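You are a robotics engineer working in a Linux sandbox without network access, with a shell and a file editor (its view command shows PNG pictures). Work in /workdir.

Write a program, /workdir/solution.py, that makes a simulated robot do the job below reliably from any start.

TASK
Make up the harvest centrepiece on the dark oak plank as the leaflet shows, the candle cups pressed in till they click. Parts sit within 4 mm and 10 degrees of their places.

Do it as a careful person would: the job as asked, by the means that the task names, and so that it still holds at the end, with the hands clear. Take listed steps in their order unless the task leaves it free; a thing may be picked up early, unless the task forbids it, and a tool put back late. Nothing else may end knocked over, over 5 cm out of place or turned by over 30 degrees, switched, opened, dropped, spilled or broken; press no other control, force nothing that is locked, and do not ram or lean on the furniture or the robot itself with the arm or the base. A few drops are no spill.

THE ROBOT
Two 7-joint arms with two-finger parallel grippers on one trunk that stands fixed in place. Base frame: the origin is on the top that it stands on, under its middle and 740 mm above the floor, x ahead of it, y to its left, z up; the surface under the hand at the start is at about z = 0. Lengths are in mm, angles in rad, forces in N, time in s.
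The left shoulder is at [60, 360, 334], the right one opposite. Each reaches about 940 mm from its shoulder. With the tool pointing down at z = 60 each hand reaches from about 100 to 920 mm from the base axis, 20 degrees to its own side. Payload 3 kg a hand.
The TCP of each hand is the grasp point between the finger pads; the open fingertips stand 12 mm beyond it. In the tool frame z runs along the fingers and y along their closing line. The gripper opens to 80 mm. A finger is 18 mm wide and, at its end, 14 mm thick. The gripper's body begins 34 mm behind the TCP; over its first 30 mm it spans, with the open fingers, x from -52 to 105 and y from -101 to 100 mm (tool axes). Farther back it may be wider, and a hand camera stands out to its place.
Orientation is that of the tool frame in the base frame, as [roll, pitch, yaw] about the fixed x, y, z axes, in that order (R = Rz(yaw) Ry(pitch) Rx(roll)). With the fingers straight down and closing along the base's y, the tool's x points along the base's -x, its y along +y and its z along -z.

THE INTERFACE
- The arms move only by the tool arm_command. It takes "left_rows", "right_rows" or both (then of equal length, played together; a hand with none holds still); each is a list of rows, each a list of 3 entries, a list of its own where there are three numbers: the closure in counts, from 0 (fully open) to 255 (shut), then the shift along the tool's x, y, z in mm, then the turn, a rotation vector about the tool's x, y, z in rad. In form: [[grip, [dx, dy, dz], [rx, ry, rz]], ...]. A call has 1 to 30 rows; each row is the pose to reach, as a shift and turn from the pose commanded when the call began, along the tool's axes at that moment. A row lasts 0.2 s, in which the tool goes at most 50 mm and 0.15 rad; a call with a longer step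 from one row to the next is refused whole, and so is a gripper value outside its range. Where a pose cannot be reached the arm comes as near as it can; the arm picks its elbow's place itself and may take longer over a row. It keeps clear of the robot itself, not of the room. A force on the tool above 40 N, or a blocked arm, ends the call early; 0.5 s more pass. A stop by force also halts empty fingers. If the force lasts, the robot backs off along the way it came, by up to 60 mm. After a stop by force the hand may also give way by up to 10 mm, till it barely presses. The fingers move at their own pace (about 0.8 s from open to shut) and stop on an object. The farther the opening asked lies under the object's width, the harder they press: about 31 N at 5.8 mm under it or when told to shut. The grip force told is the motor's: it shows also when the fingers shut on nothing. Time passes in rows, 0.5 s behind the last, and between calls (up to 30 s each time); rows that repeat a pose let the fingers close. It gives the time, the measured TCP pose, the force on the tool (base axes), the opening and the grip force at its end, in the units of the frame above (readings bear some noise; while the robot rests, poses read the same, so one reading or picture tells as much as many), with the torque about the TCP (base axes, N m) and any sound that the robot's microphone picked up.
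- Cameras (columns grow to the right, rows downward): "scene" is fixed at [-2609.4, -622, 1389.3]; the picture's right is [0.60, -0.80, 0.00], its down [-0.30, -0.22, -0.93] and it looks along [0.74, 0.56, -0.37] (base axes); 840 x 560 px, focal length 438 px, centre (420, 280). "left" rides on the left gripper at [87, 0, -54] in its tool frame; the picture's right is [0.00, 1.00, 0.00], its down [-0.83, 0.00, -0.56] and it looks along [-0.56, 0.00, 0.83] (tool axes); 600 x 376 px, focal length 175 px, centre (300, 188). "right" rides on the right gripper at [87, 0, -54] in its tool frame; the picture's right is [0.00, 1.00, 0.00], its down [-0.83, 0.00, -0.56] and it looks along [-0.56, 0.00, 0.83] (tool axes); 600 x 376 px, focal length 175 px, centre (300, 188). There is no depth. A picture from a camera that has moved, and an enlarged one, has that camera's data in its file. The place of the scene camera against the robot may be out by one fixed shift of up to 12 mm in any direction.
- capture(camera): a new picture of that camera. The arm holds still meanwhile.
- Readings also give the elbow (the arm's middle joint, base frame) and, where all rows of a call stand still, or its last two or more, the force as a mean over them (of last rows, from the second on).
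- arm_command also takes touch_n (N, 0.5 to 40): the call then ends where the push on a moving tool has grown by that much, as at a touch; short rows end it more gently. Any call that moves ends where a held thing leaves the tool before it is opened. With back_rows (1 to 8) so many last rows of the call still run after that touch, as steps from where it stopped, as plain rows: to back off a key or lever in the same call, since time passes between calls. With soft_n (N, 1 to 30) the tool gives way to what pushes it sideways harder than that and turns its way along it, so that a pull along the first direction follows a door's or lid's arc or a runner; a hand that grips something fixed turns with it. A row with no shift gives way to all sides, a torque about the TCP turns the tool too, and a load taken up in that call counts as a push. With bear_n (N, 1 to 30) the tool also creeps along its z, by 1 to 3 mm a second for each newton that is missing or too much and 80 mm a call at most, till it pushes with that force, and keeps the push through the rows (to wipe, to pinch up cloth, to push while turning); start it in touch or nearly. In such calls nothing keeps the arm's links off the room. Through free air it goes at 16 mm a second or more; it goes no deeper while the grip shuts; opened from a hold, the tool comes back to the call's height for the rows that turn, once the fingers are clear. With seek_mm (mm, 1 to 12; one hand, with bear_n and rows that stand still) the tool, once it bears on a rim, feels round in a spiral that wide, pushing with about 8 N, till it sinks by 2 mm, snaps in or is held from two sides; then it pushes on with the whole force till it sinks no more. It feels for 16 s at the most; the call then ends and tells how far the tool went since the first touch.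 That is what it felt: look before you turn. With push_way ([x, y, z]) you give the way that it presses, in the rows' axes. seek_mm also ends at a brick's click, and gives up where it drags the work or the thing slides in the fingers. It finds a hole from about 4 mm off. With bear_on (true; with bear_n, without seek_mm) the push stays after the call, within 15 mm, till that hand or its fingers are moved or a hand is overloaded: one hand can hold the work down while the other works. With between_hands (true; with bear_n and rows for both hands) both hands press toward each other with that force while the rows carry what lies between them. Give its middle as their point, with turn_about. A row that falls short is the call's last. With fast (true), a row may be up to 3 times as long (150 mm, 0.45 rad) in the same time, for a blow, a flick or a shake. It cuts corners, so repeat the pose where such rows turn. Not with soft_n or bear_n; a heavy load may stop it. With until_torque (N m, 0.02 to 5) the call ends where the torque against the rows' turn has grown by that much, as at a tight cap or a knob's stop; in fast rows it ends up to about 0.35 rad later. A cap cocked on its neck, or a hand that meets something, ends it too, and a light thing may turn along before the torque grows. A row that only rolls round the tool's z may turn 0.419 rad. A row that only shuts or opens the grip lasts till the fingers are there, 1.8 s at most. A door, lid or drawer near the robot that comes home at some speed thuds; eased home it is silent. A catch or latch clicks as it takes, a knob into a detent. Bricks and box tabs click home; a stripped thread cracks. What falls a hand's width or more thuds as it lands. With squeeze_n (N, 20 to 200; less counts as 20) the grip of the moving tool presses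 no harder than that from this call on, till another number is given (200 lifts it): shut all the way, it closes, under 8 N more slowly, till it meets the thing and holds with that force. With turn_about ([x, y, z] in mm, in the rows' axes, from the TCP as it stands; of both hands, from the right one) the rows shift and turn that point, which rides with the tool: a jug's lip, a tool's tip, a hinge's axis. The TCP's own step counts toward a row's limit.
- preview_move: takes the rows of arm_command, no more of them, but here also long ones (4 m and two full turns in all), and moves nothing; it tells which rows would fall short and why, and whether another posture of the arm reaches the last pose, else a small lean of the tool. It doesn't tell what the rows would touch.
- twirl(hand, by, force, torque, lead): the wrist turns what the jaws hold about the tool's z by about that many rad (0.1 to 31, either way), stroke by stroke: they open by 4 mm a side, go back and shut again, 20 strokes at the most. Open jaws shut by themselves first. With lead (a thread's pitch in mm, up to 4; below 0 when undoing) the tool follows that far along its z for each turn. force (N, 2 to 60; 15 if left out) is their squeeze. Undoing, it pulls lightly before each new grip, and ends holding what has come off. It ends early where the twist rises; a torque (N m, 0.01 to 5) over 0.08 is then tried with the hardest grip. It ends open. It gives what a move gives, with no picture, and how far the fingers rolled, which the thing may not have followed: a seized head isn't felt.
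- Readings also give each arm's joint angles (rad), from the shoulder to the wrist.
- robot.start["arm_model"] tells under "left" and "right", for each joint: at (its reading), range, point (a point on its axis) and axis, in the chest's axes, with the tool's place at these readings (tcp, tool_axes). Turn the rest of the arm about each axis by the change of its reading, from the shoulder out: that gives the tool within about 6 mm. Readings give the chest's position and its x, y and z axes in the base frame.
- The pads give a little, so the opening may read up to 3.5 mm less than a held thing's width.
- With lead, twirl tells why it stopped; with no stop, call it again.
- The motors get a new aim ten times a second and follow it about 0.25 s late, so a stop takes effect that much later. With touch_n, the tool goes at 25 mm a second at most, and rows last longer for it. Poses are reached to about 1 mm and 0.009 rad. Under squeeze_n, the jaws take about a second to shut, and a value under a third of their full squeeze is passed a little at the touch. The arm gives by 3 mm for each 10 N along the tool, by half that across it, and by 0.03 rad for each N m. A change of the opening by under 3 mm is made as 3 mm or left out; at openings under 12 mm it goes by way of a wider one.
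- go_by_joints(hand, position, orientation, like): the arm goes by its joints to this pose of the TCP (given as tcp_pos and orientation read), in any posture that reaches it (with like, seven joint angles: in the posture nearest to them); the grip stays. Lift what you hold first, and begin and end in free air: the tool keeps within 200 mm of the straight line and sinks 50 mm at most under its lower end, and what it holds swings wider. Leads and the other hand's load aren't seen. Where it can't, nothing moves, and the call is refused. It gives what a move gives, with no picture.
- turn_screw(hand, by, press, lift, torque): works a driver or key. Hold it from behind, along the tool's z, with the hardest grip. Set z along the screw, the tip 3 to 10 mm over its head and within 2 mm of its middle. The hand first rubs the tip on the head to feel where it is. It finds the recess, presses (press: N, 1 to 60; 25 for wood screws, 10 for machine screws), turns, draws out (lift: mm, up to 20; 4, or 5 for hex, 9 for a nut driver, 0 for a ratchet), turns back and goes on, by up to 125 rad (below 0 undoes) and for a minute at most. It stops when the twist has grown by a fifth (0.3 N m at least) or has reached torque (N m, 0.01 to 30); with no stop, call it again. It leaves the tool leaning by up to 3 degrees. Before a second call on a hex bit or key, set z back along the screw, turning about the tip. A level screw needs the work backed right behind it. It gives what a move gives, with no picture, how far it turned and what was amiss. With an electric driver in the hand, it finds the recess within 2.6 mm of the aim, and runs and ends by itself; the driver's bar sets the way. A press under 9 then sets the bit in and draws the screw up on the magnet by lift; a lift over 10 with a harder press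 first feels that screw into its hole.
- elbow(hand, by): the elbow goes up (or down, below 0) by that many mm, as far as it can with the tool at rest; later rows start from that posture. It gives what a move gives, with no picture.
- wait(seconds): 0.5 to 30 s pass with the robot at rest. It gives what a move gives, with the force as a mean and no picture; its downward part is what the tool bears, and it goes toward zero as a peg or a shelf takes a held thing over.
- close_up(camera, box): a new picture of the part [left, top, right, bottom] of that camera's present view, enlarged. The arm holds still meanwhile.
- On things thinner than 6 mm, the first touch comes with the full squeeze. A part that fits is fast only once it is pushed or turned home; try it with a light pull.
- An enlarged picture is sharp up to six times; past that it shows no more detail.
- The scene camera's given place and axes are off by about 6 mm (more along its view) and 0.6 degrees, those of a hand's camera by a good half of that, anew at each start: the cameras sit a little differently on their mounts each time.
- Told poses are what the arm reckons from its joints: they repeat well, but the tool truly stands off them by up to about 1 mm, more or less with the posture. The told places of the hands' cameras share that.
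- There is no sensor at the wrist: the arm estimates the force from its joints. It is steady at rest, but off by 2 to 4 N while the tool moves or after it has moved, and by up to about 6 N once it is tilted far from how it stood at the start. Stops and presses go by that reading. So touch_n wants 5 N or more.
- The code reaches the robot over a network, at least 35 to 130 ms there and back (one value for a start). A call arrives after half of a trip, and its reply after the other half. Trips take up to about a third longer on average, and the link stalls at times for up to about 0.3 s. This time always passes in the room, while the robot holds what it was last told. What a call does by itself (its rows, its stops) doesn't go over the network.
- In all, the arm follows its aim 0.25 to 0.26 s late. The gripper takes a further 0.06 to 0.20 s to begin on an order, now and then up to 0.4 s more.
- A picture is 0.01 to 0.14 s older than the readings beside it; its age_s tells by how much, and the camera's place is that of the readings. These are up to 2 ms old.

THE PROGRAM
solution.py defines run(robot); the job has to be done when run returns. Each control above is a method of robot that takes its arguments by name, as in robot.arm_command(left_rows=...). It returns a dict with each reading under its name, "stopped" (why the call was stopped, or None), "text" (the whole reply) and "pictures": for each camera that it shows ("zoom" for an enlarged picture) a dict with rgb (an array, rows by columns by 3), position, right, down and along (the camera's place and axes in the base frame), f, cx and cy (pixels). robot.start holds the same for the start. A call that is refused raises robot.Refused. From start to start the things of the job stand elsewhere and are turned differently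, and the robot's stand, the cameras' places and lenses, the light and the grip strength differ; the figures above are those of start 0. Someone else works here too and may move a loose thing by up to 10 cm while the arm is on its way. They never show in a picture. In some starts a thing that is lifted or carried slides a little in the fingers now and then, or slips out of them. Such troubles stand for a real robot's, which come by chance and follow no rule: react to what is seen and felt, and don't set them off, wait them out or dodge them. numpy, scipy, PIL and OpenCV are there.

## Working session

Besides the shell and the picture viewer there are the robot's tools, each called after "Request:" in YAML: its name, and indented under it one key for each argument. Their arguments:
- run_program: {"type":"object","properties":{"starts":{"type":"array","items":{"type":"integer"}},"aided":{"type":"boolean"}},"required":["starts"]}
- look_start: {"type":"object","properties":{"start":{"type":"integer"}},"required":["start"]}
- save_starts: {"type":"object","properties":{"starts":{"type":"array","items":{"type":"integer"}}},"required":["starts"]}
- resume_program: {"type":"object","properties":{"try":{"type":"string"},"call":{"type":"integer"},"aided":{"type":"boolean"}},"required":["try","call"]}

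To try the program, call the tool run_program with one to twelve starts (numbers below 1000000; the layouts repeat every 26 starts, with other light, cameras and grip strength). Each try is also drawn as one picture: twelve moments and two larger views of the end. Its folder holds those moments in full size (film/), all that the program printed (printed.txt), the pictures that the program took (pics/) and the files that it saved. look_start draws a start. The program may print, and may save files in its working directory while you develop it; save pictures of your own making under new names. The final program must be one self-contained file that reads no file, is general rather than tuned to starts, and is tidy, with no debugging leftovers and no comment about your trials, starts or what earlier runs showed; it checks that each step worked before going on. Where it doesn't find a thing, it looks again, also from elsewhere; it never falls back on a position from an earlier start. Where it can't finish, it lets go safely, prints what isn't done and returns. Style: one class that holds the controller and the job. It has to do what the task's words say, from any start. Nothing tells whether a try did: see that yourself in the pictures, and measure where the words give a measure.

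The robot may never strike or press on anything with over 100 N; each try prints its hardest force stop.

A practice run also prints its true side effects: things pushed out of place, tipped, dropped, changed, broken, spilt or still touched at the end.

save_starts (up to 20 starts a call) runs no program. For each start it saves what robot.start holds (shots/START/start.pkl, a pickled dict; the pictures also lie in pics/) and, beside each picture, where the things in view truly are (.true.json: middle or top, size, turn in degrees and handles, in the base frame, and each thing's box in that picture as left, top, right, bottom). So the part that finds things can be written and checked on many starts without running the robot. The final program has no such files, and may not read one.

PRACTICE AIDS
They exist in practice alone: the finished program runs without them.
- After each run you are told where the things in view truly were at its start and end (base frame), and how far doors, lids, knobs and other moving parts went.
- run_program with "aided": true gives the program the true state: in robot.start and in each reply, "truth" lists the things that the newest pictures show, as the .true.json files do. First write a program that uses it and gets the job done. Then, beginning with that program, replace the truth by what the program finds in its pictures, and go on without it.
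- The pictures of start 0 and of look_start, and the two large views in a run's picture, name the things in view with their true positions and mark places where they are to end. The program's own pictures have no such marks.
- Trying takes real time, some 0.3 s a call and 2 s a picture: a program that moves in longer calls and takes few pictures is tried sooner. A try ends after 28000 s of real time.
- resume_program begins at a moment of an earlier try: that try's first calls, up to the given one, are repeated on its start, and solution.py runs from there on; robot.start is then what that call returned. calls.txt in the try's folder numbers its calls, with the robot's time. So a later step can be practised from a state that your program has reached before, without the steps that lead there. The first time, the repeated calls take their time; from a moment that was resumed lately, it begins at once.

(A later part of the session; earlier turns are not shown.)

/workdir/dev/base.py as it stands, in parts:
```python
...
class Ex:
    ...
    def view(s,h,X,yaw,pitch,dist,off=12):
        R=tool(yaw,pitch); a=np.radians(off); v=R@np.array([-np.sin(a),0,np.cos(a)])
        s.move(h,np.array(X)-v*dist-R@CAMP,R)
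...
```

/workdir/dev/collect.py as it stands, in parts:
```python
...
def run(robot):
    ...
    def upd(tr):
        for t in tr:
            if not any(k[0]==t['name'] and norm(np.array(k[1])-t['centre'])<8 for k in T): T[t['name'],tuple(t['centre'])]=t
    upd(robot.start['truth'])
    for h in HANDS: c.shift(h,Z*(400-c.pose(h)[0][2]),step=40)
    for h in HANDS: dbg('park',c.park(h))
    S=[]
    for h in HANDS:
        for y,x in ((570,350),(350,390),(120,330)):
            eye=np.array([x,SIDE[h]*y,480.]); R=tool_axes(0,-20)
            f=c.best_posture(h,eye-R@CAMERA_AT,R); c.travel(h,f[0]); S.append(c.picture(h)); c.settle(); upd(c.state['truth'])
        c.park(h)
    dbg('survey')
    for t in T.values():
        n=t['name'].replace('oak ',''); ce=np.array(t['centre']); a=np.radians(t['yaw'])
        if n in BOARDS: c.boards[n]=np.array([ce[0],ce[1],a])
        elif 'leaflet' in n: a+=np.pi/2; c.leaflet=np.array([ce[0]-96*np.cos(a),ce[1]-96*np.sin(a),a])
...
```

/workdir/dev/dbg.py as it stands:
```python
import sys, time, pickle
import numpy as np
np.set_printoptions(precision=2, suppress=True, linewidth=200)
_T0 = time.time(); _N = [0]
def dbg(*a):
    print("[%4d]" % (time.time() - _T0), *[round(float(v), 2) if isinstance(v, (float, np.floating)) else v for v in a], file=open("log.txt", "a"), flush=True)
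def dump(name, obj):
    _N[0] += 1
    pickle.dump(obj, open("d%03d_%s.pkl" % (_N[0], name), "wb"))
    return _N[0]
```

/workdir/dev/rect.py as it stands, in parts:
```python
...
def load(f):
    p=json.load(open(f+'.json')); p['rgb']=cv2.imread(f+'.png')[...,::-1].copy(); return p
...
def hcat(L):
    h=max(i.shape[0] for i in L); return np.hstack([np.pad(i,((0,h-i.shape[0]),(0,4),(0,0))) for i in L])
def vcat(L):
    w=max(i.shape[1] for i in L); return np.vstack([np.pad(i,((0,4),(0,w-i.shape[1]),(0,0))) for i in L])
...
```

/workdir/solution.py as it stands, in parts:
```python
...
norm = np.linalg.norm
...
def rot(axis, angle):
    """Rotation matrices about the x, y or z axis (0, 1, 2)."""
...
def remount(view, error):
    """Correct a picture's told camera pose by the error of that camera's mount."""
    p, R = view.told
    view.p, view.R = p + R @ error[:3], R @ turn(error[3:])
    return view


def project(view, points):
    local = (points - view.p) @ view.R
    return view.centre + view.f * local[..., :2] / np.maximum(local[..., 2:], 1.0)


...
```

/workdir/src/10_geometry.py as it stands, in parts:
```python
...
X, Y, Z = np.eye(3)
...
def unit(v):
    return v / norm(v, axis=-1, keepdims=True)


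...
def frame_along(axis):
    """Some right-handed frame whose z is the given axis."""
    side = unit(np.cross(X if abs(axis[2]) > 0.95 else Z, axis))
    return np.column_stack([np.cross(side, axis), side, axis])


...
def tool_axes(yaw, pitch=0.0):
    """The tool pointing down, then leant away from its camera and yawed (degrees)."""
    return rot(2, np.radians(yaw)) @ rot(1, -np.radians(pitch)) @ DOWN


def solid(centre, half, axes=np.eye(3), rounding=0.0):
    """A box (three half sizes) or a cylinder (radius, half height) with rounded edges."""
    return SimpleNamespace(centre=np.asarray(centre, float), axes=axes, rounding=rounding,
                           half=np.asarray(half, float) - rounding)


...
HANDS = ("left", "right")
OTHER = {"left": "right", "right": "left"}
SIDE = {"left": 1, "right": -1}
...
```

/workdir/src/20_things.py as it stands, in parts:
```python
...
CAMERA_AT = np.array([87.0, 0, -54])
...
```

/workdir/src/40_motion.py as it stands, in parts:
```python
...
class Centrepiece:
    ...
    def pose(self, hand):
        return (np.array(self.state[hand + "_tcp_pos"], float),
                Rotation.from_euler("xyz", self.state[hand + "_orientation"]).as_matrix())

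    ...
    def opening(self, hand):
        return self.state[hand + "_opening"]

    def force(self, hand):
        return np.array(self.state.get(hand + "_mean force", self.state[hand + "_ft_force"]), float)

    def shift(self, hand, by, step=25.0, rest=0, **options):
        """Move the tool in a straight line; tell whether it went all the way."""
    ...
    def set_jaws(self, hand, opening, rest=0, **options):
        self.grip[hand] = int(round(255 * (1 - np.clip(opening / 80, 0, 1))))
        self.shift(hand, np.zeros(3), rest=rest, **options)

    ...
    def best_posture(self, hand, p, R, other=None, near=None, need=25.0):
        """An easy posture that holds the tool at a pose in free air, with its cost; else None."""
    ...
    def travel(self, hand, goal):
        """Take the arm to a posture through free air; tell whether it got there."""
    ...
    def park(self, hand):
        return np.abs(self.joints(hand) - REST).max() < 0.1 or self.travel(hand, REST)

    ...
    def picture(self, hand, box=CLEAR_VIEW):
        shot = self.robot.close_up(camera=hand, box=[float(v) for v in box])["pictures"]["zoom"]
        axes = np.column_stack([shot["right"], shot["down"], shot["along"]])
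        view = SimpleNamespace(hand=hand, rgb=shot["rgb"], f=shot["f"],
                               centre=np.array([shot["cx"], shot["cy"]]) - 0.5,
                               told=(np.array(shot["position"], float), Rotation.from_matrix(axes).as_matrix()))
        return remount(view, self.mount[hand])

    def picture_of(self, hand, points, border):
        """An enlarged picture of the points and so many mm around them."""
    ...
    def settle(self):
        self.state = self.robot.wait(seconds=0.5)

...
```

View /workdir/v/a.png

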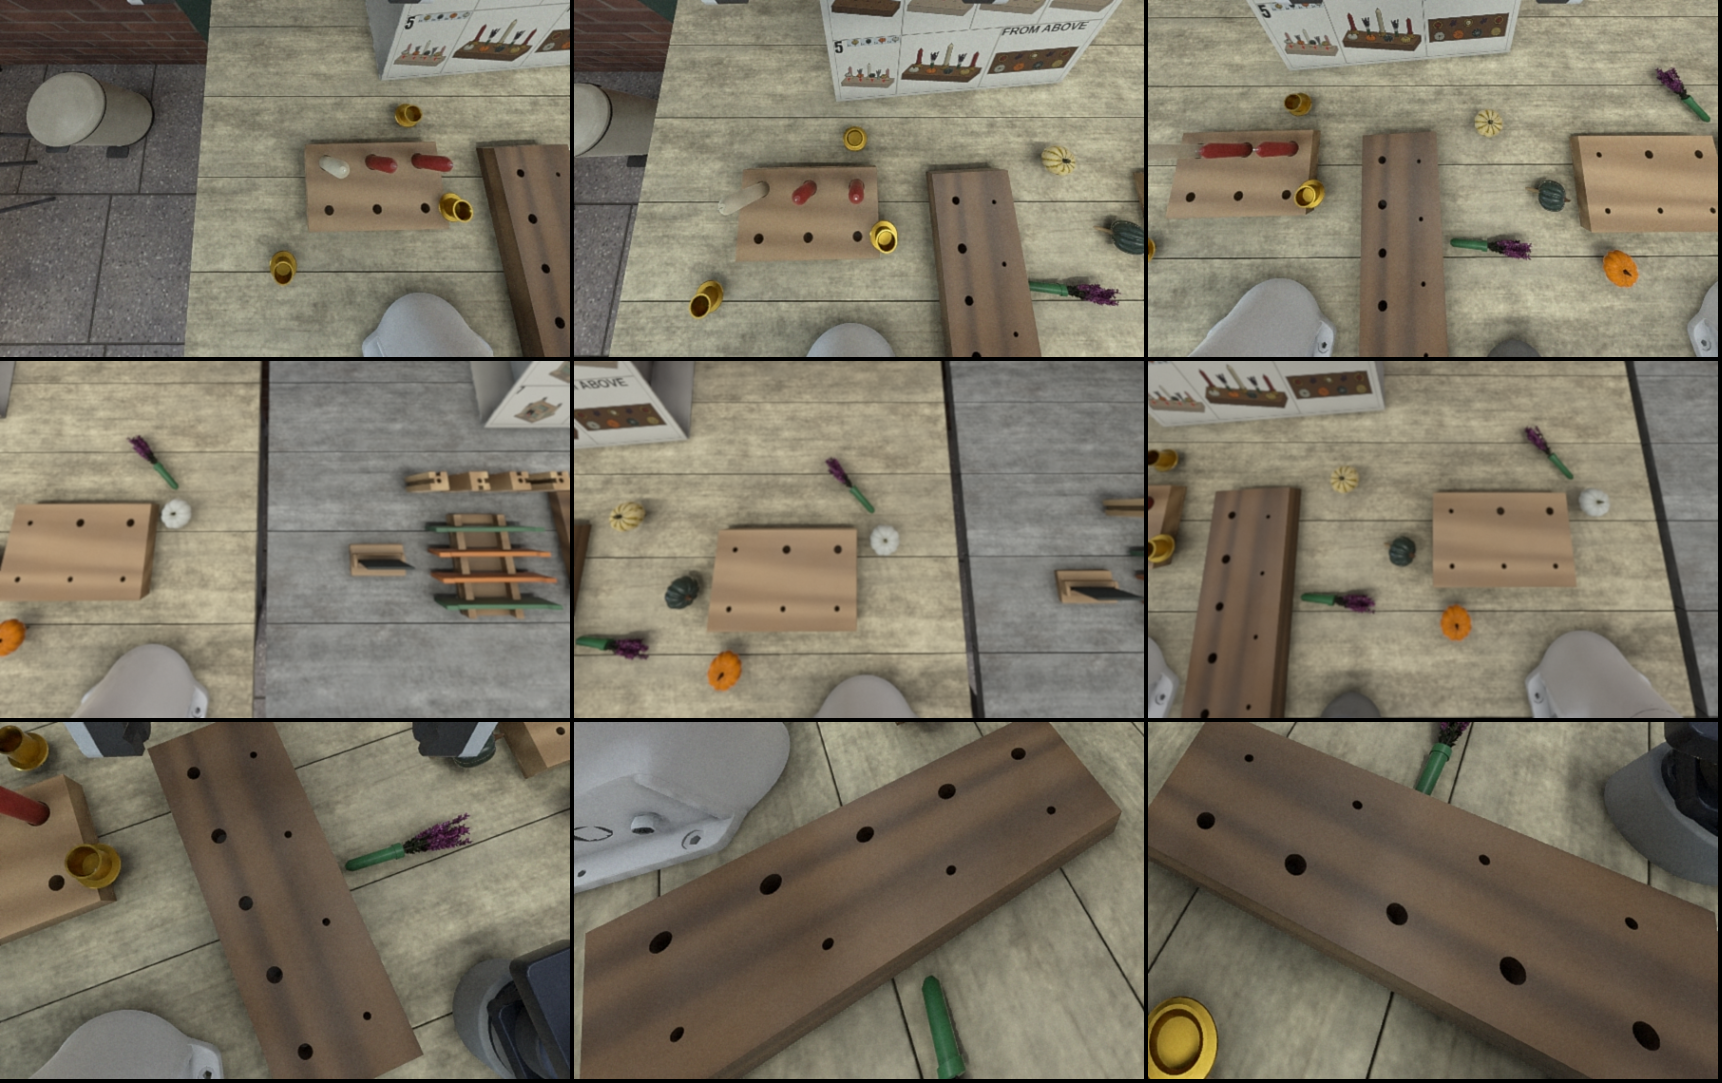

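```bash
cd /workdir; sed -i 's/((570,350),(350,390),(120,330))/((580,290),(520,430),(220,430),(110,290))/; s/if t\[.size.\]\[0\]<50 and/if t["size"][0]<50 and t["name"].split()[-1] in ("cup","candle","gourd","posy") and/' dev/collect.py; cat dev/dbg.py src/10_geometry.py src/20_things.py src/40_motion.py dev/collect.py > solution.py; grep -n "size.\]\[0\]" solution.py
```

```text
491:        L=[t for t in T.values() if t["size"][0]<50 and t["name"].split()[-1] in ("cup","candle","gourd","posy") and (t['centre'][1]>0)==(h=='left')]
```

Request:
run_program:
  starts: [29,33,36,39,44,46,48,49]
  aided: true

```text
start 29: the program ran to its end; ended at 172 s after 125 calls; force stops 0; side effects: none; picture: runs/008_start29/film.png
truly, at the start (base frame, mm): oak plank middle [324.0, -87.0, 23.0], turned -89.0 degrees; short candle middle [400.0, 271.0, 63.0], turned -84.0 degrees; tall candle middle [392.0, 346.0, 83.0], turned -84.0 degrees; short candle middle [408.0, 197.0, 63.0], turned -84.0 degrees; white gourd middle [373.0, -335.0, 24.0], turned -154.0 degrees; orange gourd middle [428.0, -143.0, 28.0], turned 174.0 degrees; green gourd middle [361.0, -481.0, 23.0], turned 149.0 degrees; striped gourd middle [89.0, -482.0, 26.0], turned 82.0 degrees; heather posy middle [178.0, -128.0, 14.0], turned -171.0 degrees; heather posy middle [205.0, -625.0, 14.0], turned 97.0 degrees; candle cup middle [447.0, 100.0, 21.0], turned -78.0 degrees; candle cup middle [211.0, 63.0, 21.0], turned -86.0 degrees; centrepiece leaflet middle [621.0, -126.0, 133.0], turned -82.0 degrees; gourd block middle [248.0, -478.0, 17.0], turned -115.0 degrees
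truly, at the end (base frame, mm): oak plank middle [324.0, -87.0, 23.0], turned -89.0 degrees; short candle middle [400.0, 271.0, 63.0], turned -84.0 degrees; tall candle middle [392.0, 346.0, 83.0], turned -84.0 degrees; short candle middle [408.0, 197.0, 63.0], turned -84.0 degrees; white gourd middle [373.0, -335.0, 24.0], turned -154.0 degrees; orange gourd middle [428.0, -143.0, 28.0], turned 174.0 degrees; green gourd middle [361.0, -481.0, 23.0], turned 149.0 degrees; striped gourd middle [89.0, -482.0, 26.0], turned 82.0 degrees; heather posy middle [178.0, -128.0, 14.0], turned -171.0 degrees; heather posy middle [205.0, -625.0, 14.0], turned 97.0 degrees; candle cup middle [447.0, 100.0, 21.0], turned -78.0 degrees; candle cup middle [211.0, 63.0, 21.0], turned -86.0 degrees

start 33: the program ran to its end; ended at 179 s after 126 calls; force stops 0; side effects: none; picture: runs/008_start33/film.png
truly, at the start (base frame, mm): oak plank middle [260.0, -50.0, 23.0], turned -90.0 degrees; short candle middle [323.0, 283.0, 63.0], turned -80.0 degrees; tall candle middle [310.0, 357.0, 83.0], turned -80.0 degrees; short candle middle [336.0, 209.0, 63.0], turned -80.0 degrees; white gourd middle [420.0, -452.0, 30.0], turned -95.0 degrees; orange gourd middle [147.0, -496.0, 28.0], turned -9.0 degrees; green gourd middle [264.0, -255.0, 20.0], turned 7.0 degrees; striped gourd middle [454.0, -298.0, 26.0], turned -160.0 degrees; heather posy middle [448.0, -57.0, 20.0], turned -76.0 degrees; heather posy middle [388.0, -166.0, 14.0], turned 48.0 degrees; candle cup middle [352.0, 421.0, 21.0], turned -41.0 degrees; candle cup middle [372.0, 163.0, 17.0], turned -167.0 degrees; candle cup middle [159.0, 246.0, 21.0], turned 32.0 degrees; centrepiece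 leaflet middle [597.0, -19.0, 133.0], turned -92.0 degrees; gourd block middle [320.0, -397.0, 17.0], turned -89.0 degrees; candle block middle [289.0, 277.0, 17.0], turned -80.0 degrees
truly, at the end (base frame, mm): oak plank middle [260.0, -50.0, 23.0], turned -90.0 degrees; short candle middle [323.0, 283.0, 63.0], turned -80.0 degrees; tall candle middle [310.0, 357.0, 83.0], turned -80.0 degrees; short candle middle [336.0, 209.0, 63.0], turned -80.0 degrees; white gourd middle [420.0, -452.0, 30.0], turned -95.0 degrees; orange gourd middle [147.0, -496.0, 28.0], turned -9.0 degrees; green gourd middle [264.0, -255.0, 20.0], turned 7.0 degrees; striped gourd middle [454.0, -298.0, 26.0], turned -160.0 degrees; heather posy middle [448.0, -57.0, 20.0], turned -76.0 degrees; heather posy middle [388.0, -166.0, 14.0], turned 48.0 degrees; candle cup middle [352.0, 421.0, 21.0], turned -41.0 degrees; candle cup middle [372.0, 163.0, 17.0], turned -167.0 degrees; candle cup middle [159.0, 246.0, 21.0], turned 32.0 degrees

start 36: the program ran to its end; ended at 205 s after 137 calls; force stops 0; side effects: none; picture: runs/008_start36/film.png
truly, at the start (base frame, mm): oak plank middle [248.0, -129.0, 23.0], turned 19.0 degrees; tall candle middle [252.0, 195.0, 83.0], turned -108.0 degrees; short candle middle [206.0, 52.0, 63.0], turned -108.0 degrees; white gourd middle [281.0, -628.0, 23.0], turned 55.0 degrees; orange gourd middle [224.0, -365.0, 28.0], turned -83.0 degrees; green gourd middle [640.0, -520.0, 28.0], turned -134.0 degrees; striped gourd middle [434.0, -330.0, 31.0], turned 117.0 degrees; heather posy middle [391.0, -633.0, 14.0], turned 148.0 degrees; heather posy middle [576.0, -406.0, 14.0], turned -57.0 degrees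; candle cup middle [320.0, 392.0, 21.0], turned -177.0 degrees; candle cup middle [359.0, 50.0, 21.0], turned 105.0 degrees; centrepiece leaflet middle [585.0, 14.0, 133.0], turned -78.0 degrees; gourd block middle [325.0, -435.0, 17.0], turned -90.0 degrees
truly, at the end (base frame, mm): oak plank middle [248.0, -129.0, 23.0], turned 19.0 degrees; short candle middle [229.0, 124.0, 63.0], turned -108.0 degrees; tall candle middle [252.0, 195.0, 83.0], turned -108.0 degrees; short candle middle [206.0, 52.0, 63.0], turned -108.0 degrees; white gourd middle [281.0, -628.0, 23.0], turned 55.0 degrees; orange gourd middle [224.0, -365.0, 28.0], turned -83.0 degrees; green gourd middle [640.0, -520.0, 28.0], turned -134.0 degrees; striped gourd middle [434.0, -330.0, 31.0], turned 117.0 degrees; heather posy middle [391.0, -633.0, 14.0], turned 148.0 degrees; heather posy middle [576.0, -406.0, 14.0], turned -57.0 degrees; candle cup middle [320.0, 392.0, 21.0], turned -177.0 degrees; candle cup middle [359.0, 50.0, 21.0], turned 105.0 degrees

start 39: the program ran to its end; ended at 169 s after 130 calls; force stops 0; side effects: none; picture: runs/008_start39/film.png
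truly, at the start (base frame, mm): oak plank middle [307.0, 97.0, 23.0], turned -91.0 degrees; short candle middle [321.0, 418.0, 63.0], turned -83.0 degrees; tall candle middle [312.0, 493.0, 83.0], turned -83.0 degrees; short candle middle [330.0, 344.0, 63.0], turned -83.0 degrees; white gourd middle [183.0, -39.0, 30.0], turned 169.0 degrees; orange gourd middle [433.0, -122.0, 28.0], turned 112.0 degrees; green gourd middle [469.0, 8.0, 29.0], turned 137.0 degrees; striped gourd middle [197.0, 56.0, 31.0], turned 23.0 degrees; heather posy middle [479.0, -247.0, 14.0], turned 48.0 degrees; heather posy middle [283.0, -424.0, 14.0], turned 44.0 degrees; candle cup middle [249.0, 571.0, 21.0], turned -147.0 degrees; candle cup middle [215.0, 309.0, 17.0], turned -100.0 degrees; candle cup middle [458.0, 490.0, 21.0], turned -31.0 degrees; centrepiece leaflet middle [612.0, 128.0, 133.0], turned -87.0 degrees; gourd block middle [325.0, -235.0, 17.0], turned -90.0 degrees; candle block middle [286.0, 414.0, 17.0], turned -83.0 degrees
truly, at the end (base frame, mm): oak plank middle [307.0, 97.0, 23.0], turned -91.0 degrees; short candle middle [321.0, 418.0, 63.0], turned -83.0 degrees; tall candle middle [312.0, 493.0, 83.0], turned -83.0 degrees; short candle middle [330.0, 344.0, 63.0], turned -83.0 degrees; white gourd middle [183.0, -39.0, 30.0], turned 169.0 degrees; orange gourd middle [433.0, -122.0, 28.0], turned 112.0 degrees; green gourd middle [469.0, 8.0, 29.0], turned 137.0 degrees; striped gourd middle [197.0, 56.0, 31.0], turned 23.0 degrees; heather posy middle [479.0, -247.0, 14.0], turned 48.0 degrees; heather posy middle [283.0, -424.0, 14.0], turned 44.0 degrees; candle cup middle [249.0, 571.0, 21.0], turned -147.0 degrees; candle cup middle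 [215.0, 309.0, 17.0], turned -100.0 degrees; candle cup middle [458.0, 490.0, 21.0], turned -31.0 degrees

start 44: the program ran to its end; ended at 211 s after 137 calls; force stops 0; side effects: none; picture: runs/008_start44/film.png
truly, at the start (base frame, mm): oak plank middle [321.0, 130.0, 23.0], turned -86.0 degrees; short candle middle [381.0, 476.0, 63.0], turned -87.0 degrees; tall candle middle [377.0, 551.0, 83.0], turned -87.0 degrees; short candle middle [384.0, 402.0, 63.0], turned -87.0 degrees; white gourd middle [367.0, -402.0, 30.0], turned -122.0 degrees; orange gourd middle [229.0, -144.0, 18.0], turned -119.0 degrees; green gourd middle [209.0, -95.0, 22.0], turned -74.0 degrees; striped gourd middle [436.0, -42.0, 31.0], turned -106.0 degrees; heather posy middle [418.0, -111.0, 14.0], turned -112.0 degrees; heather posy middle [85.0, -137.0, 14.0], turned -141.0 degrees; candle cup middle [460.0, 388.0, 21.0], turned -176.0 degrees; candle cup middle [218.0, 358.0, 21.0], turned 106.0 degrees; candle cup middle [444.0, 119.0, 21.0], turned 29.0 degrees; centrepiece leaflet middle [642.0, 94.0, 133.0], turned -94.0 degrees; candle block middle [346.0, 475.0, 17.0], turned -87.0 degrees; gourd block middle [325.0, -235.0, 17.0], turned -90.0 degrees
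truly, at the end (base frame, mm): oak plank middle [321.0, 130.0, 23.0], turned -86.0 degrees; short candle middle [381.0, 476.0, 63.0], turned -87.0 degrees; tall candle middle [377.0, 551.0, 83.0], turned -87.0 degrees; short candle middle [384.0, 402.0, 63.0], turned -87.0 degrees; white gourd middle [367.0, -402.0, 30.0], turned -122.0 degrees; orange gourd middle [229.0, -144.0, 18.0], turned -119.0 degrees; green gourd middle [209.0, -95.0, 22.0], turned -74.0 degrees; striped gourd middle [436.0, -42.0, 31.0], turned -106.0 degrees; heather posy middle [418.0, -111.0, 14.0], turned -112.0 degrees; heather posy middle [85.0, -137.0, 14.0], turned -141.0 degrees; candle cup middle [460.0, 388.0, 21.0], turned -176.0 degrees; candle cup middle [218.0, 358.0, 21.0], turned 106.0 degrees; candle cup middle [444.0, 119.0, 21.0], turned 29.0 degrees

start 46: the program ran to its end; ended at 164 s after 124 calls; force stops 0; side effects: none; picture: runs/008_start46/film.png
truly, at the start (base frame, mm): oak plank middle [250.0, 206.0, 23.0], turned 7.0 degrees; short candle middle [402.0, 479.0, 63.0], turned -78.0 degrees; tall candle middle [386.0, 552.0, 83.0], turned -78.0 degrees; short candle middle [417.0, 406.0, 63.0], turned -78.0 degrees; white gourd middle [422.0, -335.0, 30.0], turned -31.0 degrees; orange gourd middle [190.0, -211.0, 17.0], turned -8.0 degrees; green gourd middle [425.0, -144.0, 24.0], turned -135.0 degrees; striped gourd middle [199.0, -81.0, 31.0], turned -124.0 degrees; heather posy middle [202.0, -138.0, 14.0], turned 157.0 degrees; heather posy middle [362.0, 41.0, 14.0], turned -48.0 degrees; candle cup middle [400.0, 643.0, 20.0], turned 165.0 degrees; candle cup middle [225.0, 459.0, 21.0], turned 51.0 degrees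; candle cup middle [477.0, 412.0, 21.0], turned -20.0 degrees; candle block middle [367.0, 472.0, 17.0], turned -78.0 degrees; centrepiece leaflet middle [628.0, 269.0, 133.0], turned -93.0 degrees; gourd block middle [325.0, -185.0, 17.0], turned -90.0 degrees
truly, at the end (base frame, mm): oak plank middle [250.0, 206.0, 23.0], turned 7.0 degrees; short candle middle [402.0, 479.0, 63.0], turned -78.0 degrees; tall candle middle [386.0, 552.0, 83.0], turned -78.0 degrees; short candle middle [417.0, 406.0, 63.0], turned -78.0 degrees; white gourd middle [422.0, -335.0, 30.0], turned -31.0 degrees; orange gourd middle [190.0, -211.0, 17.0], turned -8.0 degrees; green gourd middle [425.0, -144.0, 24.0], turned -135.0 degrees; striped gourd middle [199.0, -81.0, 31.0], turned -124.0 degrees; heather posy middle [202.0, -138.0, 14.0], turned 157.0 degrees; heather posy middle [362.0, 41.0, 14.0], turned -48.0 degrees; candle cup middle [400.0, 643.0, 20.0], turned 165.0 degrees; candle cup middle [225.0, 459.0, 21.0], turned 51.0 degrees; candle cup middle [477.0, 412.0, 21.0], turned -20.0 degrees

start 48: the program ran to its end; ended at 182 s after 129 calls; force stops 0; side effects: none; picture: runs/008_start48/film.png
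truly, at the start (base frame, mm): oak plank middle [246.0, 105.0, 23.0], turned 165.0 degrees; short candle middle [360.0, 330.0, 63.0], turned -90.0 degrees; tall candle middle [360.0, 405.0, 83.0], turned -90.0 degrees; short candle middle [360.0, 255.0, 63.0], turned -90.0 degrees; white gourd middle [309.0, -453.0, 42.0], turned -170.0 degrees; orange gourd middle [437.0, -441.0, 28.0], turned -171.0 degrees; green gourd middle [425.0, -319.0, 27.0], turned 177.0 degrees; striped gourd middle [273.0, -104.0, 31.0], turned -174.0 degrees; heather posy middle [476.0, -357.0, 14.0], turned -49.0 degrees; heather posy middle [175.0, -237.0, 14.0], turned 7.0 degrees; candle cup middle [357.0, 493.0, 21.0], turned 176.0 degrees; candle cup middle [198.0, 315.0, 21.0], turned 2.0 degrees; candle cup middle [448.0, 439.0, 21.0], turned 37.0 degrees; centrepiece leaflet middle [586.0, 5.0, 133.0], turned -89.0 degrees; candle block middle [325.0, 330.0, 17.0], turned -90.0 degrees
truly, at the end (base frame, mm): oak plank middle [246.0, 105.0, 23.0], turned 165.0 degrees; short candle middle [360.0, 330.0, 63.0], turned -90.0 degrees; tall candle middle [360.0, 405.0, 83.0], turned -90.0 degrees; short candle middle [360.0, 255.0, 63.0], turned -90.0 degrees; white gourd middle [309.0, -453.0, 42.0], turned -170.0 degrees; orange gourd middle [437.0, -441.0, 28.0], turned -171.0 degrees; green gourd middle [425.0, -319.0, 27.0], turned 177.0 degrees; striped gourd middle [273.0, -104.0, 31.0], turned -174.0 degrees; heather posy middle [476.0, -357.0, 14.0], turned -49.0 degrees; heather posy middle [175.0, -237.0, 14.0], turned 7.0 degrees; candle cup middle [357.0, 493.0, 21.0], turned 176.0 degrees; candle cup middle [198.0, 315.0, 21.0], turned 2.0 degrees; candle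 cup middle [448.0, 439.0, 21.0], turned 37.0 degrees

start 49: the program ran to its end; ended at 183 s after 128 calls; force stops 0; side effects: none; picture: runs/008_start49/film.png
truly, at the start (base frame, mm): oak plank middle [269.0, -200.0, 23.0], turned 104.0 degrees; short candle middle [318.0, 125.0, 63.0], turned -109.0 degrees; tall candle middle [343.0, 196.0, 83.0], turned -109.0 degrees; short candle middle [294.0, 54.0, 63.0], turned -109.0 degrees; orange gourd middle [396.0, -523.0, 23.0], turned -38.0 degrees; green gourd middle [440.0, -195.0, 20.0], turned 11.0 degrees; striped gourd middle [436.0, -359.0, 31.0], turned 38.0 degrees; heather posy middle [457.0, -681.0, 14.0], turned 105.0 degrees; heather posy middle [278.0, -423.0, 36.0], turned -74.0 degrees; candle cup middle [456.0, 51.0, 21.0], turned -125.0 degrees; candle cup middle [464.0, -130.0, 21.0], turned 91.0 degrees; candle cup middle [185.0, 102.0, 17.0], turned 29.0 degrees; gourd block middle [258.0, -554.0, 17.0], turned -93.0 degrees; centrepiece leaflet middle [615.0, -251.0, 133.0], turned -92.0 degrees; candle block middle [285.0, 136.0, 17.0], turned -109.0 degrees
truly, at the end (base frame, mm): oak plank middle [269.0, -200.0, 23.0], turned 104.0 degrees; short candle middle [318.0, 125.0, 63.0], turned -109.0 degrees; tall candle middle [343.0, 196.0, 83.0], turned -109.0 degrees; short candle middle [294.0, 54.0, 63.0], turned -109.0 degrees; white gourd middle [124.0, -509.0, 24.0], turned -48.0 degrees; orange gourd middle [396.0, -523.0, 23.0], turned -38.0 degrees; green gourd middle [440.0, -195.0, 20.0], turned 11.0 degrees; striped gourd middle [436.0, -359.0, 31.0], turned 38.0 degrees; heather posy middle [457.0, -681.0, 14.0], turned 105.0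 degrees; heather posy middle [278.0, -423.0, 36.0], turned -74.0 degrees; candle cup middle [456.0, 51.0, 21.0], turned -125.0 degrees; candle cup middle [464.0, -130.0, 21.0], turned 91.0 degrees; candle cup middle [185.0, 102.0, 17.0], turned 29.0 degrees
```

```bash
cd /workdir; grep -h -E "REFUSED|NO ROUTE|no calib|SWING.*[a-z]{3} [a-z]{3}" runs/008*/log.txt | cut -c1-330 | head -20; tail -qn1 runs/008*/log.txt
```

```text
[ 125] REFUSED right it found no way there; nothing moved [ 2.58  0.87 -0.22  1.16 -2.83  1.2  -1.24] [array([ 1.3 , -0.26,  2.15,  2.84, -0.88,  0.44, -0.38]), array([-0.06, -1.53,  1.49,  1.05, -1.77,  0.68, -0.81]), array([ 0.96, -0.73,  0.13,  1.18, -1.3 ,  1.42, -1.15]), array([-0.8 , -0.6 ,  0.  ,  2.2 ,  0.  ,  1.55, -0.8
[ 107] heather posy 3
[ 107] heather posy 3
[ 128] heather posy 3
[ 104] heather posy 3
[ 133] SWING right None [ 1.99 -0.39 -0.57  1.   -2.66  0.94 -3.02] [-0.18  0.05  0.05 -0.02  0.09 -0.04  0.06]
[ 101] heather posy 3
[ 108] heather posy 2
[ 113] white gourd 2
```

```bash
cd /workdir; cat > src/30_vision.py <<'EOF'
# ---------------------------------------------------------------- seeing the boards

def sample(view, image, points):
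    """What an image of this view shows at a grid of points, and where the view covers them."""
    pixels = project(view, points).astype(np.float32)
    seen = ((pixels >= 0) & (pixels <= np.array(image.shape[1::-1]) - 1)).all(-1)
    seen &= (points - view.p) @ view.R[:, 2] > 5
    return cv2.remap(image, pixels, None, cv2.INTER_LINEAR, borderMode=cv2.BORDER_REPLICATE), seen


def grid(xs, ys, z=0.0):
    x, y = np.meshgrid(xs, ys, indexing="ij")
    return np.stack([x, y, np.full(x.shape, float(z))], -1)


def on_board(place, points):
    return np.asarray(points, float) @ rot(2, place[2]).T + (place[0], place[1], 0)


def find_hole(view, guess, radius, reach):
    """The pixel of the middle of a dark, round hole in a level top near the guess; else None."""
    step = 0.25
    offsets = np.arange(-reach - radius - 3, reach + radius + 3, step)
    points = grid(offsets, offsets) + guess
    patch, seen = sample(view, view.rgb[..., 0].astype(np.float32), points)
    if seen.mean() < 0.5:
        return None
    patch = cv2.GaussianBlur(patch, (0, 0), 1.2)
    width = int(2 * (radius + 2.5) / step) | 1
    shade = patch / np.maximum(cv2.morphologyEx(patch, cv2.MORPH_CLOSE, np.ones((width, width))), 1)
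    best = None
    for level in (0.6, 0.72):
        outlines, _ = cv2.findContours((shade < level).astype(np.uint8), cv2.RETR_EXTERNAL, cv2.CHAIN_APPROX_NONE)
        for outline in outlines:
            columns, rows = outline[:, 0].T
            if len(rows) < 30 or not seen[rows, columns].all():
                continue
            rim = (points[rows, columns] - guess)[:, :2]
            middle = np.linalg.lstsq(np.column_stack([2 * rim, np.ones(len(rim))]), (rim ** 2).sum(1), rcond=None)[0][:2]
            radii = norm(rim - middle, axis=1)
            if abs(radii.mean() - radius) < 0.9 and radii.std() < 0.3 and norm(middle) < reach:
                best, reach = guess + (*middle, 0), norm(middle)
                view.last_radius = radii.mean(), radii.std()  #DBG
        if best is not None:
            return project(view, best)
    return None

EOF
cat > dev/build.sh <<'EOF'
cd /workdir; cat dev/dbg.py src/*.py > solution.py; cp solution.py dev/sol.py; for f in "$@"; do cat $f >> solution.py; done
EOF
sh dev/build.sh; cat > dev/t_holes.py <<'EOF'
from sol import *
import glob
H0=np.array([(x,30,45) for x in (-130,-65,0,65,130)]+[(x,-30,45) for x in (-120,-40,40,120)],float); RAD=[6.3]*5+[3.6]*4
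for f in sorted(glob.glob('../runs/00[78]*/data.pkl')):
    d=pickle.load(open(f,'rb')); t=[t for t in d['T'] if 'plank' in t['name']][0]
    pl=np.array([*t['centre'][:2],np.radians(t['yaw'])])
    obs=[];rr=[[] for _ in range(9)]
    for v in d['C']:
        for i,g in enumerate(on_board(pl,H0)):
            u=find_hole(v,g,RAD[i],16)
            if u is not None: obs.append((v,i,u)); rr[i].append(v.last_radius[0])
    def res(x):
        H=np.array([(k*x[15],x[17],45) for k in (-2,-1,0,1,2)]+[(k*x[16],x[18],45) for k in (-1.5,-.5,.5,1.5)]); W=on_board(x[12:15],H)
        for v in d['C']: remount(v,x[:6] if v.hand=='left' else x[6:12])
        return np.concatenate([(project(v,W[i])-u)*((W[i]-v.p)@v.R[:,2])/v.f for v,i,u in obs]+[(x[12:14]-pl[:2])*.1])
    r=least_squares(res,np.r_[np.zeros(12),pl,65,80,30,-30]); x=r.x
    print(f[8:20],len(d['C']),len(obs),'rms %.2f max %.2f'%(r.fun.std(),abs(r.fun).max()),x[:3],np.degrees(x[3:6]),x[6:9],x[15:],x[12:14]-pl[:2],np.array([np.mean(a) for a in rr])[[0,1,2,5]])
    for v in d['S']+d['C']+[v for _,vs in d['V'] for v in vs]: remount(v,x[:6] if v.hand=='left' else x[6:12])
    d['plank']=x[12:15]
    pickle.dump(d,open('data_'+f.split('start')[1][:2]+'.pkl','wb'))
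EOF
cd dev; python3 t_holes.py
```

```text
007_start12/ 8 68 rms 0.16 max 0.52 [-1.94  2.42  3.  ] [-0.1  -0.16  0.16] [ 0.11 -3.53 -0.76] [ 65.01  83.42  28.13 -29.85] [-0.18 -0.01] [6.   6.72 6.07 3.13]
007_start24/ 8 72 rms 0.19 max 0.51 [ 0.65 -1.    5.58] [-0.01  0.17  0.02] [ 0.4  -1.17  2.92] [ 65.    83.41  28.19 -29.78] [ 0.01 -0.8 ] [6.04 6.8  6.15 3.11]
008_start29/ 8 68 rms 0.25 max 0.60 [1.77 1.3  1.46] [0.08 0.23 0.01] [-1.96  2.29  3.  ] [ 64.89  83.24  28.99 -28.87] [-0.01  0.62] [6.15 6.87 6.18 3.31]
008_start33/ 8 68 rms 0.17 max 0.51 [-3.26 -0.02  2.52] [-0.01 -0.28  0.28] [-0.4  -1.56  5.13] [ 65.07  83.51  27.91 -30.11] [0.   0.61] [6.05 6.81 6.17 3.22]
008_start36/ 8 70 rms 0.29 max 0.76 [-1.32  3.37  1.74] [-0.14 -0.42  0.26] [ 0.09  3.02 -0.88] [ 65.16  83.59  27.52 -30.59] [0.07 0.02] [6.02 6.76 6.1  3.17]
008_start39/ 8 72 rms 0.25 max 0.59 [-3.64 -1.99 -5.19] [-0.39 -0.07  0.08] [-1.2   1.72 -6.68] [ 65.09  83.49  27.84 -30.18] [0.01 0.54] [6.05 6.75 6.12 3.3 ]
008_start44/ 8 72 rms 0.38 max 1.06 [-2.79  1.21 -7.23] [ 0.49 -0.03  0.44] [1.04 1.27 0.94] [ 65.13  83.59  27.29 -30.84] [-0.09  1.37] [5.98 6.7  6.06 3.14]
008_start46/ 8 71 rms 0.38 max 0.98 [-5.67 -0.7  -0.88] [-0.04 -0.06  0.14] [-0.88  1.38 10.4 ] [ 64.82  83.15  26.96 -30.87] [0.16 0.02] [6.05 6.76 6.12 3.16]
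008_start48/ 8 69 rms 0.18 max 0.57 [2.15 1.14 2.38] [ 0.53 -0.28  0.08] [-2.46 -0.19  2.06] [ 65.12  83.55  28.67 -29.4 ] [-0.5   0.14] [5.99 6.75 6.09 3.13]
008_start49/ 8 70 rms 0.20 max 0.63 [1.13 2.82 3.09] [ 0.18 -0.03  0.01] [-1.27  2.94  0.22] [ 64.98  83.39  27.34 -30.62] [-0.    0.02] [6.12 6.82 6.16 3.21]
```

```bash
cd /workdir/dev; sed -e 's/^H0=.*/H0=np.array([(x,28,45) for x in (-130,-65,0,65,130)]+[(x,-30,45) for x in (-125,-41.67,41.67,125)],float); RAD=[6.1,6.8,6.1,6.8,6.1]+[3.2]*4/' -e 's/W=on_board(x\[12:15\],H)/W=on_board(x[12:15],H0)/' t_holes.py > t2.py; sed -e "s/(project(v,W\[i\])-u)/((project(v,W[i])-v.centre)*(1+x[15 if v.hand=='left' else 16]\/100)+v.centre-u)/; s/65,80,30,-30/0,0/; /pickle.dump/d" t2.py > t3.py; python3 t2.py >/dev/null; python3 t3.py | cut -c1-140
cat > t_prof.py <<'EOF'
from sol import *
from rect import rect,hcat,vcat
def P(v): return dict(position=v.p,right=v.R[:,0],down=v.R[:,1],along=v.R[:,2],f=v.f,cx=v.centre[0]+.5,cy=v.centre[1]+.5,rgb=v.rgb)
import glob
ims=[]
for f in sorted(glob.glob('data_*.pkl')):
    d=pickle.load(open(f,'rb'))
    for t,vs in d['V']:
        if t['tilt'] not in (0,82):
            for v in vs:
                c=np.array(t['centre']); F=frame_along(unit(v.p-c)); r=42 if 'posy' not in t['name'] else 70
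                o=np.linspace(-r,r,146); g=grid(o,o)@F.T+c
                im=sample(v,v.rgb,g)[0]; cv2.putText(im,f[5:7]+' %d'%t['tilt'],(0,10),0,.4,(255,0,255)); ims.append(im)
cv2.imwrite('../v/a.png',vcat([hcat(ims[i:i+12]) for i in range(0,len(ims),12)])[...,::-1])
EOF
python3 t_prof.py
```

```text
Traceback (most recent call last):
  File "/workdir/dev/t3.py", line 16, in <module>
    r=least_squares(res,np.r_[np.zeros(12),pl,0,0]); x=r.x
  File "/workdir/dev/t3.py", line 13, in res
    H=np.array([(k*x[15],x[17],45) for k in (-2,-1,0,1,2)]+[(k*x[16],x[18],45) for k in (-1.5,-.5,.5,1.5)]); W=on_board(x[12:15],H0)
                         ~^^^^
IndexError: index 17 is out of bounds for axis 0 with size 17
```

View /workdir/v/a.png

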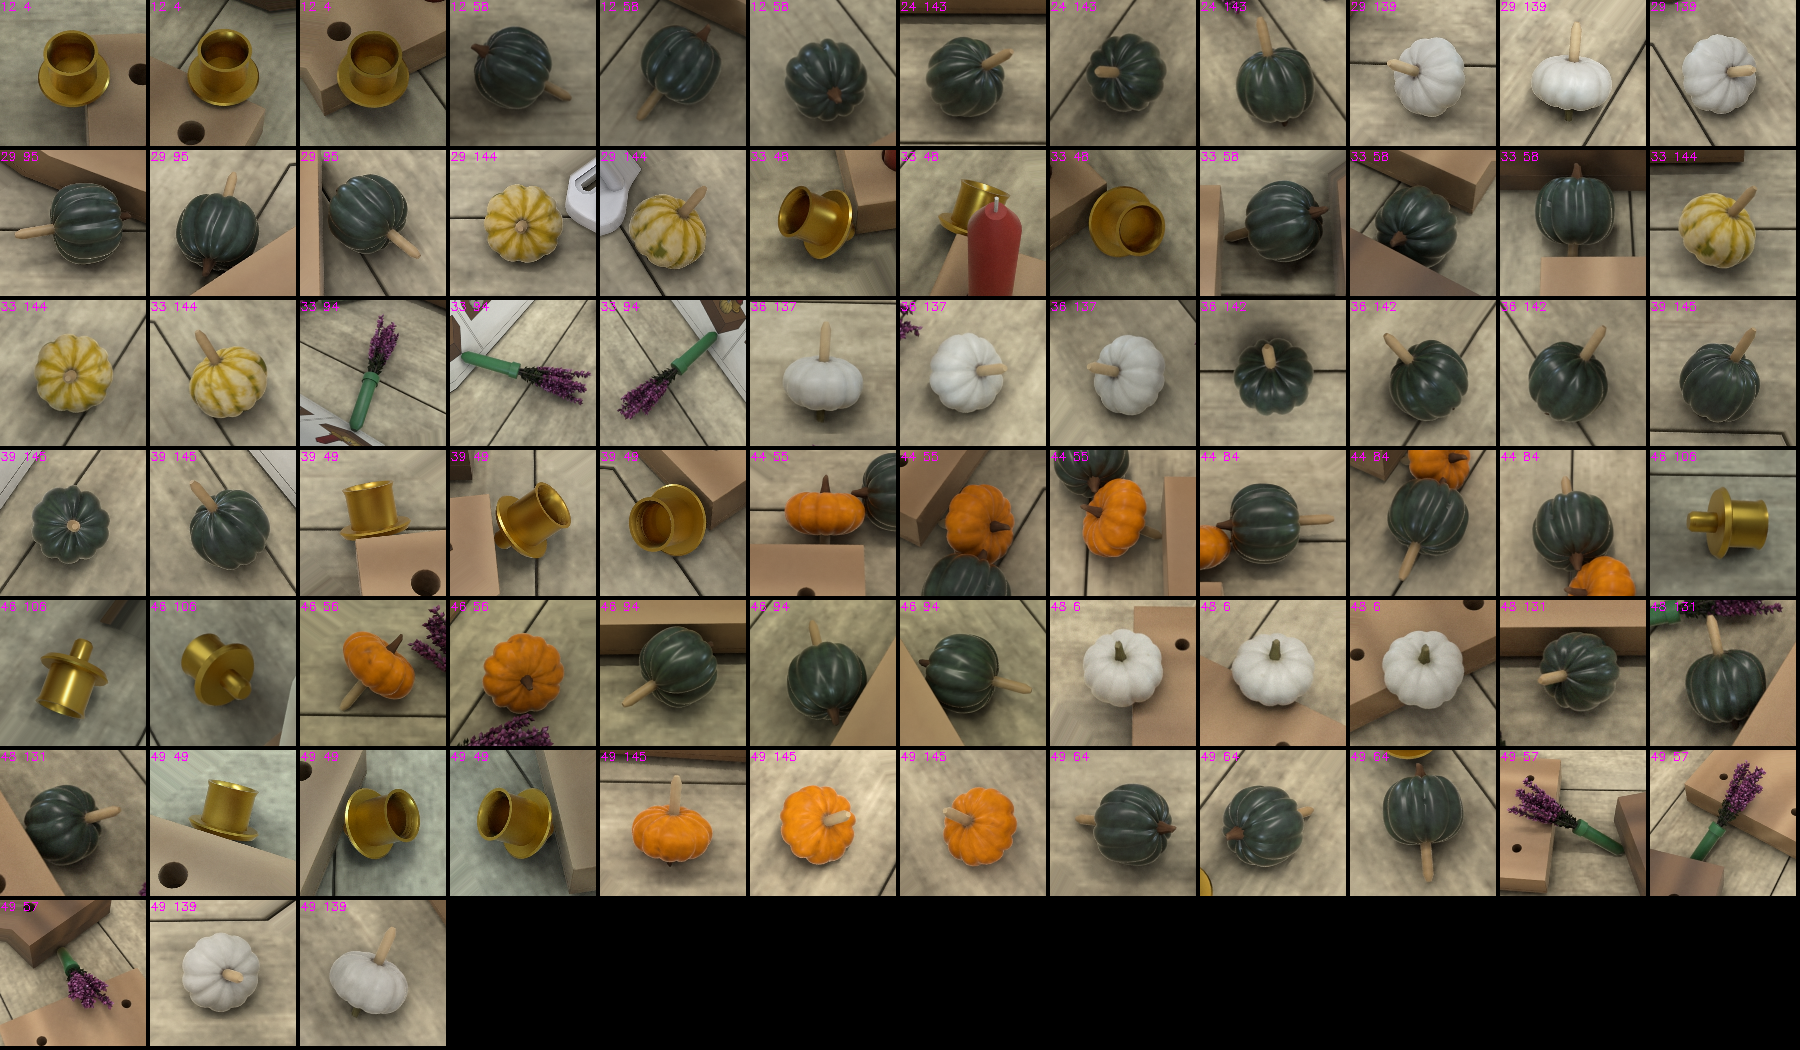

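```bash
cd /workdir/dev; sed -i 's/^    H=np.array.*; W=on_board/    W=on_board/' t3.py; python3 t3.py | cut -c1-120; cat > exp1.py <<'EOF'
def part_solids(p): return [solid(p.tip,(25,p.h))]
def run(robot):
    c=Centrepiece(robot); T=robot.start['truth']
    c.mount={'left':np.r_[0.65,-1,5.58,np.radians([-0.01,0.17,0.02])],'right':np.r_[0.4,-1.17,2.92,0,0,0]}
    d=pickle.load(open('/workdir/dev/data_24.pkl','rb'))
    for v in d['C']: c.mount[v.hand]=np.r_[(v.p-v.told[0])@v.told[1],Rotation.from_matrix(v.told[1].T@v.R).as_rotvec()]
    for h in HANDS: c.shift(h,Z*(400-c.pose(h)[0][2]),step=40)
    for h in HANDS: c.park(h)
    c.leaflet=np.array([542,17,-.07]); c.boards['plank']=d['plank']
    H=on_board(d['plank'],[(x,28,45) for x in (-130,-65,0,65,130)]+[(x,-30,45) for x in (-125,-41.67,41.67,125)])
    def go(h,p,R): 
        f=c.best_posture(h,np.array(p,float),R); assert c.travel(h,f[0])
    def st(h,tag): dbg(tag,c.pose(h)[0],c.force(h),c.state[h+'_ft_torque'],'open',c.opening(h),c.state[h+'_grip_force'],c.state['stopped'],[l for l in c.state['text'].split('\n') if not l.startswith(('left','right','chest','head','time'))])
    S=np.array([500,0,520.]); out=[]
    def job(h,name,p,R,below,hole,R2,w,depth,**kw):
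        o=OTHER[h]; p=np.array(p,float)
        c.set_jaws(h,w+16); go(h,p+Z*110,R); c.shift(h,p-c.pose(h)[0],step=15); st(h,name+' down')
        c.set_jaws(h,0,rest=2,**kw); st(h,'shut'); c.shift(h,Z*120,step=12); st(h,'lifted')
        Ro=tool_axes(0,75); go(o,S-(260,0,10)-Ro@CAMERA_AT,Ro)
        vs=[]
        for yaw in (0,-45*SIDE[h]):
            go(h,S+Z*below/2,tool_axes(-90*SIDE[h]-yaw,0 if name!='posy' else 52)@rot(2,np.pi*(name=='posy'))); c.settle()
            vs.append((c.picture_of(o,S+Z*(15 if name!='posy' else 35),below/2+25+20*(name=='posy')),c.pose(h)))
        vs.append((c.picture(h,(150,90,450,278)),c.pose(h)))
        if not out: robot.capture(camera=o)
        out.append((name,vs)); pickle.dump(out,open('data.pkl','wb'))
        c.park(o)
        go(h,hole+Z*(below+130),R2); c.shift(h,hole+Z*(below+5)-c.pose(h)[0],rest=3); st(h,'above')
        for k in range(int(depth/3)+7):
            c.shift(h,-3*Z,step=1.5,rest=3); st(h,'  push %.1f'%(hole[2]+below-c.pose(h)[0][2]))
            if c.force(h)[2]>(28 if name=='cup' else 10): break
        c.shift(h,Z*max(0,c.force(h)[2]-3)*.3); st(h,'eased')
        c.set_jaws(h,w+12,squeeze_n=200); st(h,'open'); c.shift(h,-R2[:,2]*40); c.shift(h,Z*130); 
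        c.picture_of(h,hole,100); c.settle(); dbg([t for t in c.state['truth'] if norm(np.array(t['centre'][:2])-hole[:2])<20])
    job('left','cup',(456,165,33),tool_axes(-90),33,H[2],tool_axes(-90),28,16)
    job('left','cup',(188,171,33),tool_axes(-90),33,H[0],tool_axes(-90),28,16,squeeze_n=20)
    a=np.radians(-74); u=np.array([np.cos(a)*.99,np.sin(a)*.99,.139]); g=np.array([463,-120,14])-u*18
    job('right','posy',g+Z*5.5,tool_axes(106,-30)@rot(2,np.pi) if 0 else tool_axes(106-180,-30),46,H[3],tool_axes(180,-52),16,25)
    job('left','tall',(433,525,132),tool_axes(-23),124,H[2]+Z*26,tool_axes(0),21,20)
    job('left','short',(404,455,92),tool_axes(-113),84,H[0]+Z*26,tool_axes(0),21,20)
    job('right','white',(293,-386,36),tool_axes(90,-20),36,H[5],tool_axes(0,20) if 0 else tool_axes(180,-20)@np.eye(3),47,22) if 0 else None
    job('right','orange',(208,-8,35),tool_axes(90,20),35,H[6],tool_axes(0,20),47,22)
    job('right','striped',(206,-80,37),tool_axes(90,20),37,H[8],tool_axes(0,20),47,22)
    job('right','white',(293,-386,36),tool_axes(90,20),36,H[7],tool_axes(0,20),47,22)
EOF
python3 - <<'EOF'
from sol import *
a=np.radians(-74); u=np.array([np.cos(a)*.99,np.sin(a)*.99,.139])
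print(u@tool_axes(-74,-30), Z@tool_axes(180,-52), Z@(tool_axes(90,52)@rot(2,np.pi)), tool_axes(-74,-30)@CAMERA_AT)
EOF
sh build.sh dev/exp1.py
```

```text
[-0.79 -0.   -0.62] [ 0.79  0.   -0.62] [ 0.79  0.   -0.62] [-13.33  46.47  90.27]Traceback (most recent call last):
  File "/workdir/dev/t3.py", line 16, in <module>
    r=least_squares(res,np.r_[np.zeros(12),pl,0,0]); x=r.x
    return func(*args, **kwargs)
    vector_fun = VectorFunction(
        fun_wrapped,
    ...<6 lines>...
        workers=workers
    )
    self._update_fun()
    ~~~~~~~~~~~~~~~~^^
    self.f = self.fun_wrapped(xp_copy(self.x))
             ~~~~~~~~~~~~~~~~^^^^^^^^^^^^^^^^^
    return np.atleast_1d(self.fun(x))
                         ~~~~~~~~^^^
    return self.f(x, *self.args, **self.kwargs)
           ~~~~~~^^^^^^^^^^^^^^^^^^^^^^^^^^^^^^
  File "/workdir/dev/t3.py", line 13, in res
    H=np.array([(k*x[15],x[17],45) for k in (-2,-1,0,1,2)]+[(k*x[16],x[18],45) for k in (-1.5,-.5,.5,1.5)]); W=on_board(x[12:15],H0)
                         ~^^^^
IndexError: index 17 is out of bounds for axis 0 with size 17
```

```bash
cd /workdir/dev; sed -i 's/^        H=np.array.*; W=on_board/        W=on_board/' t3.py; python3 t3.py 2>&1| cut -c1-120; sed -i 's/tool_axes(106,-30)@rot(2,np.pi) if 0 else tool_axes(106-180,-30)/tool_axes(106,30)/' exp1.py; python3 - <<'EOF'
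from sol import *
a=np.radians(-74); u=np.array([np.cos(a)*.99,np.sin(a)*.99,.139])
print(u@tool_axes(106,30))
EOF
sh build.sh dev/exp1.py
```

```text
007_start12/ 8 68 rms 0.16 max 0.57 [-1.92  2.41  3.11] [-0.1  -0.17  0.16] [ 0.09 -3.45 -0.93] [-0.01  0.1 ] [-0.17  0.
007_start24/ 8 72 rms 0.19 max 0.55 [ 0.62 -1.4   4.59] [-0.09  0.17  0.02] [ 0.45 -1.11  3.53] [ 0.39 -0.2 ] [ 0.24 -0.
008_start29/ 8 68 rms 0.25 max 0.73 [ 1.77  0.81 -0.79] [-0.03  0.23 -0.02] [-2.01  2.4   3.46] [ 0.69 -0.3 ] [0.94 0.59
008_start33/ 8 68 rms 0.18 max 0.52 [-3.13 -0.24  3.17] [-0.02 -0.3   0.27] [-0.41 -1.08  6.13] [-0.14 -0.26] [-0.05  0.
008_start36/ 8 70 rms 0.29 max 0.89 [-1.46  3.33  2.83] [-0.11 -0.4   0.25] [-0.06  3.69  2.2 ] [-0.17 -0.92] [ 0.37 -0.
008_start39/ 8 72 rms 0.25 max 0.63 [-3.66 -1.45 -3.87] [-0.28 -0.07  0.09] [-1.12  1.91 -4.96] [-0.36 -0.51] [-0.09  0.
008_start44/ 8 72 rms 0.36 max 0.96 [-2.65  3.02 -2.38] [ 0.87 -0.05  0.45] [1.08 1.07 0.64] [-1.54  0.3 ] [-0.81  1.36]
008_start46/ 8 71 rms 0.39 max 1.12 [-5.43 -1.09 -3.35] [-0.13 -0.1   0.12] [-1.03  1.15 10.18] [ 0.78 -0.13] [ 0.22 -0.
008_start48/ 8 69 rms 0.19 max 0.59 [2.09 0.98 2.73] [ 0.51 -0.27  0.09] [-2.35  0.24  3.16] [ 0.01 -0.2 ] [-0.55 -0.48]
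008_start49/ 8 70 rms 0.20 max 0.64 [1.06 2.79 2.9 ] [ 0.18 -0.02  0.01] [-1.3   2.99  0.15] [0.08 0.03] [0.62 0.17] [6.
[ 0.79 -0.   -0.62]
```

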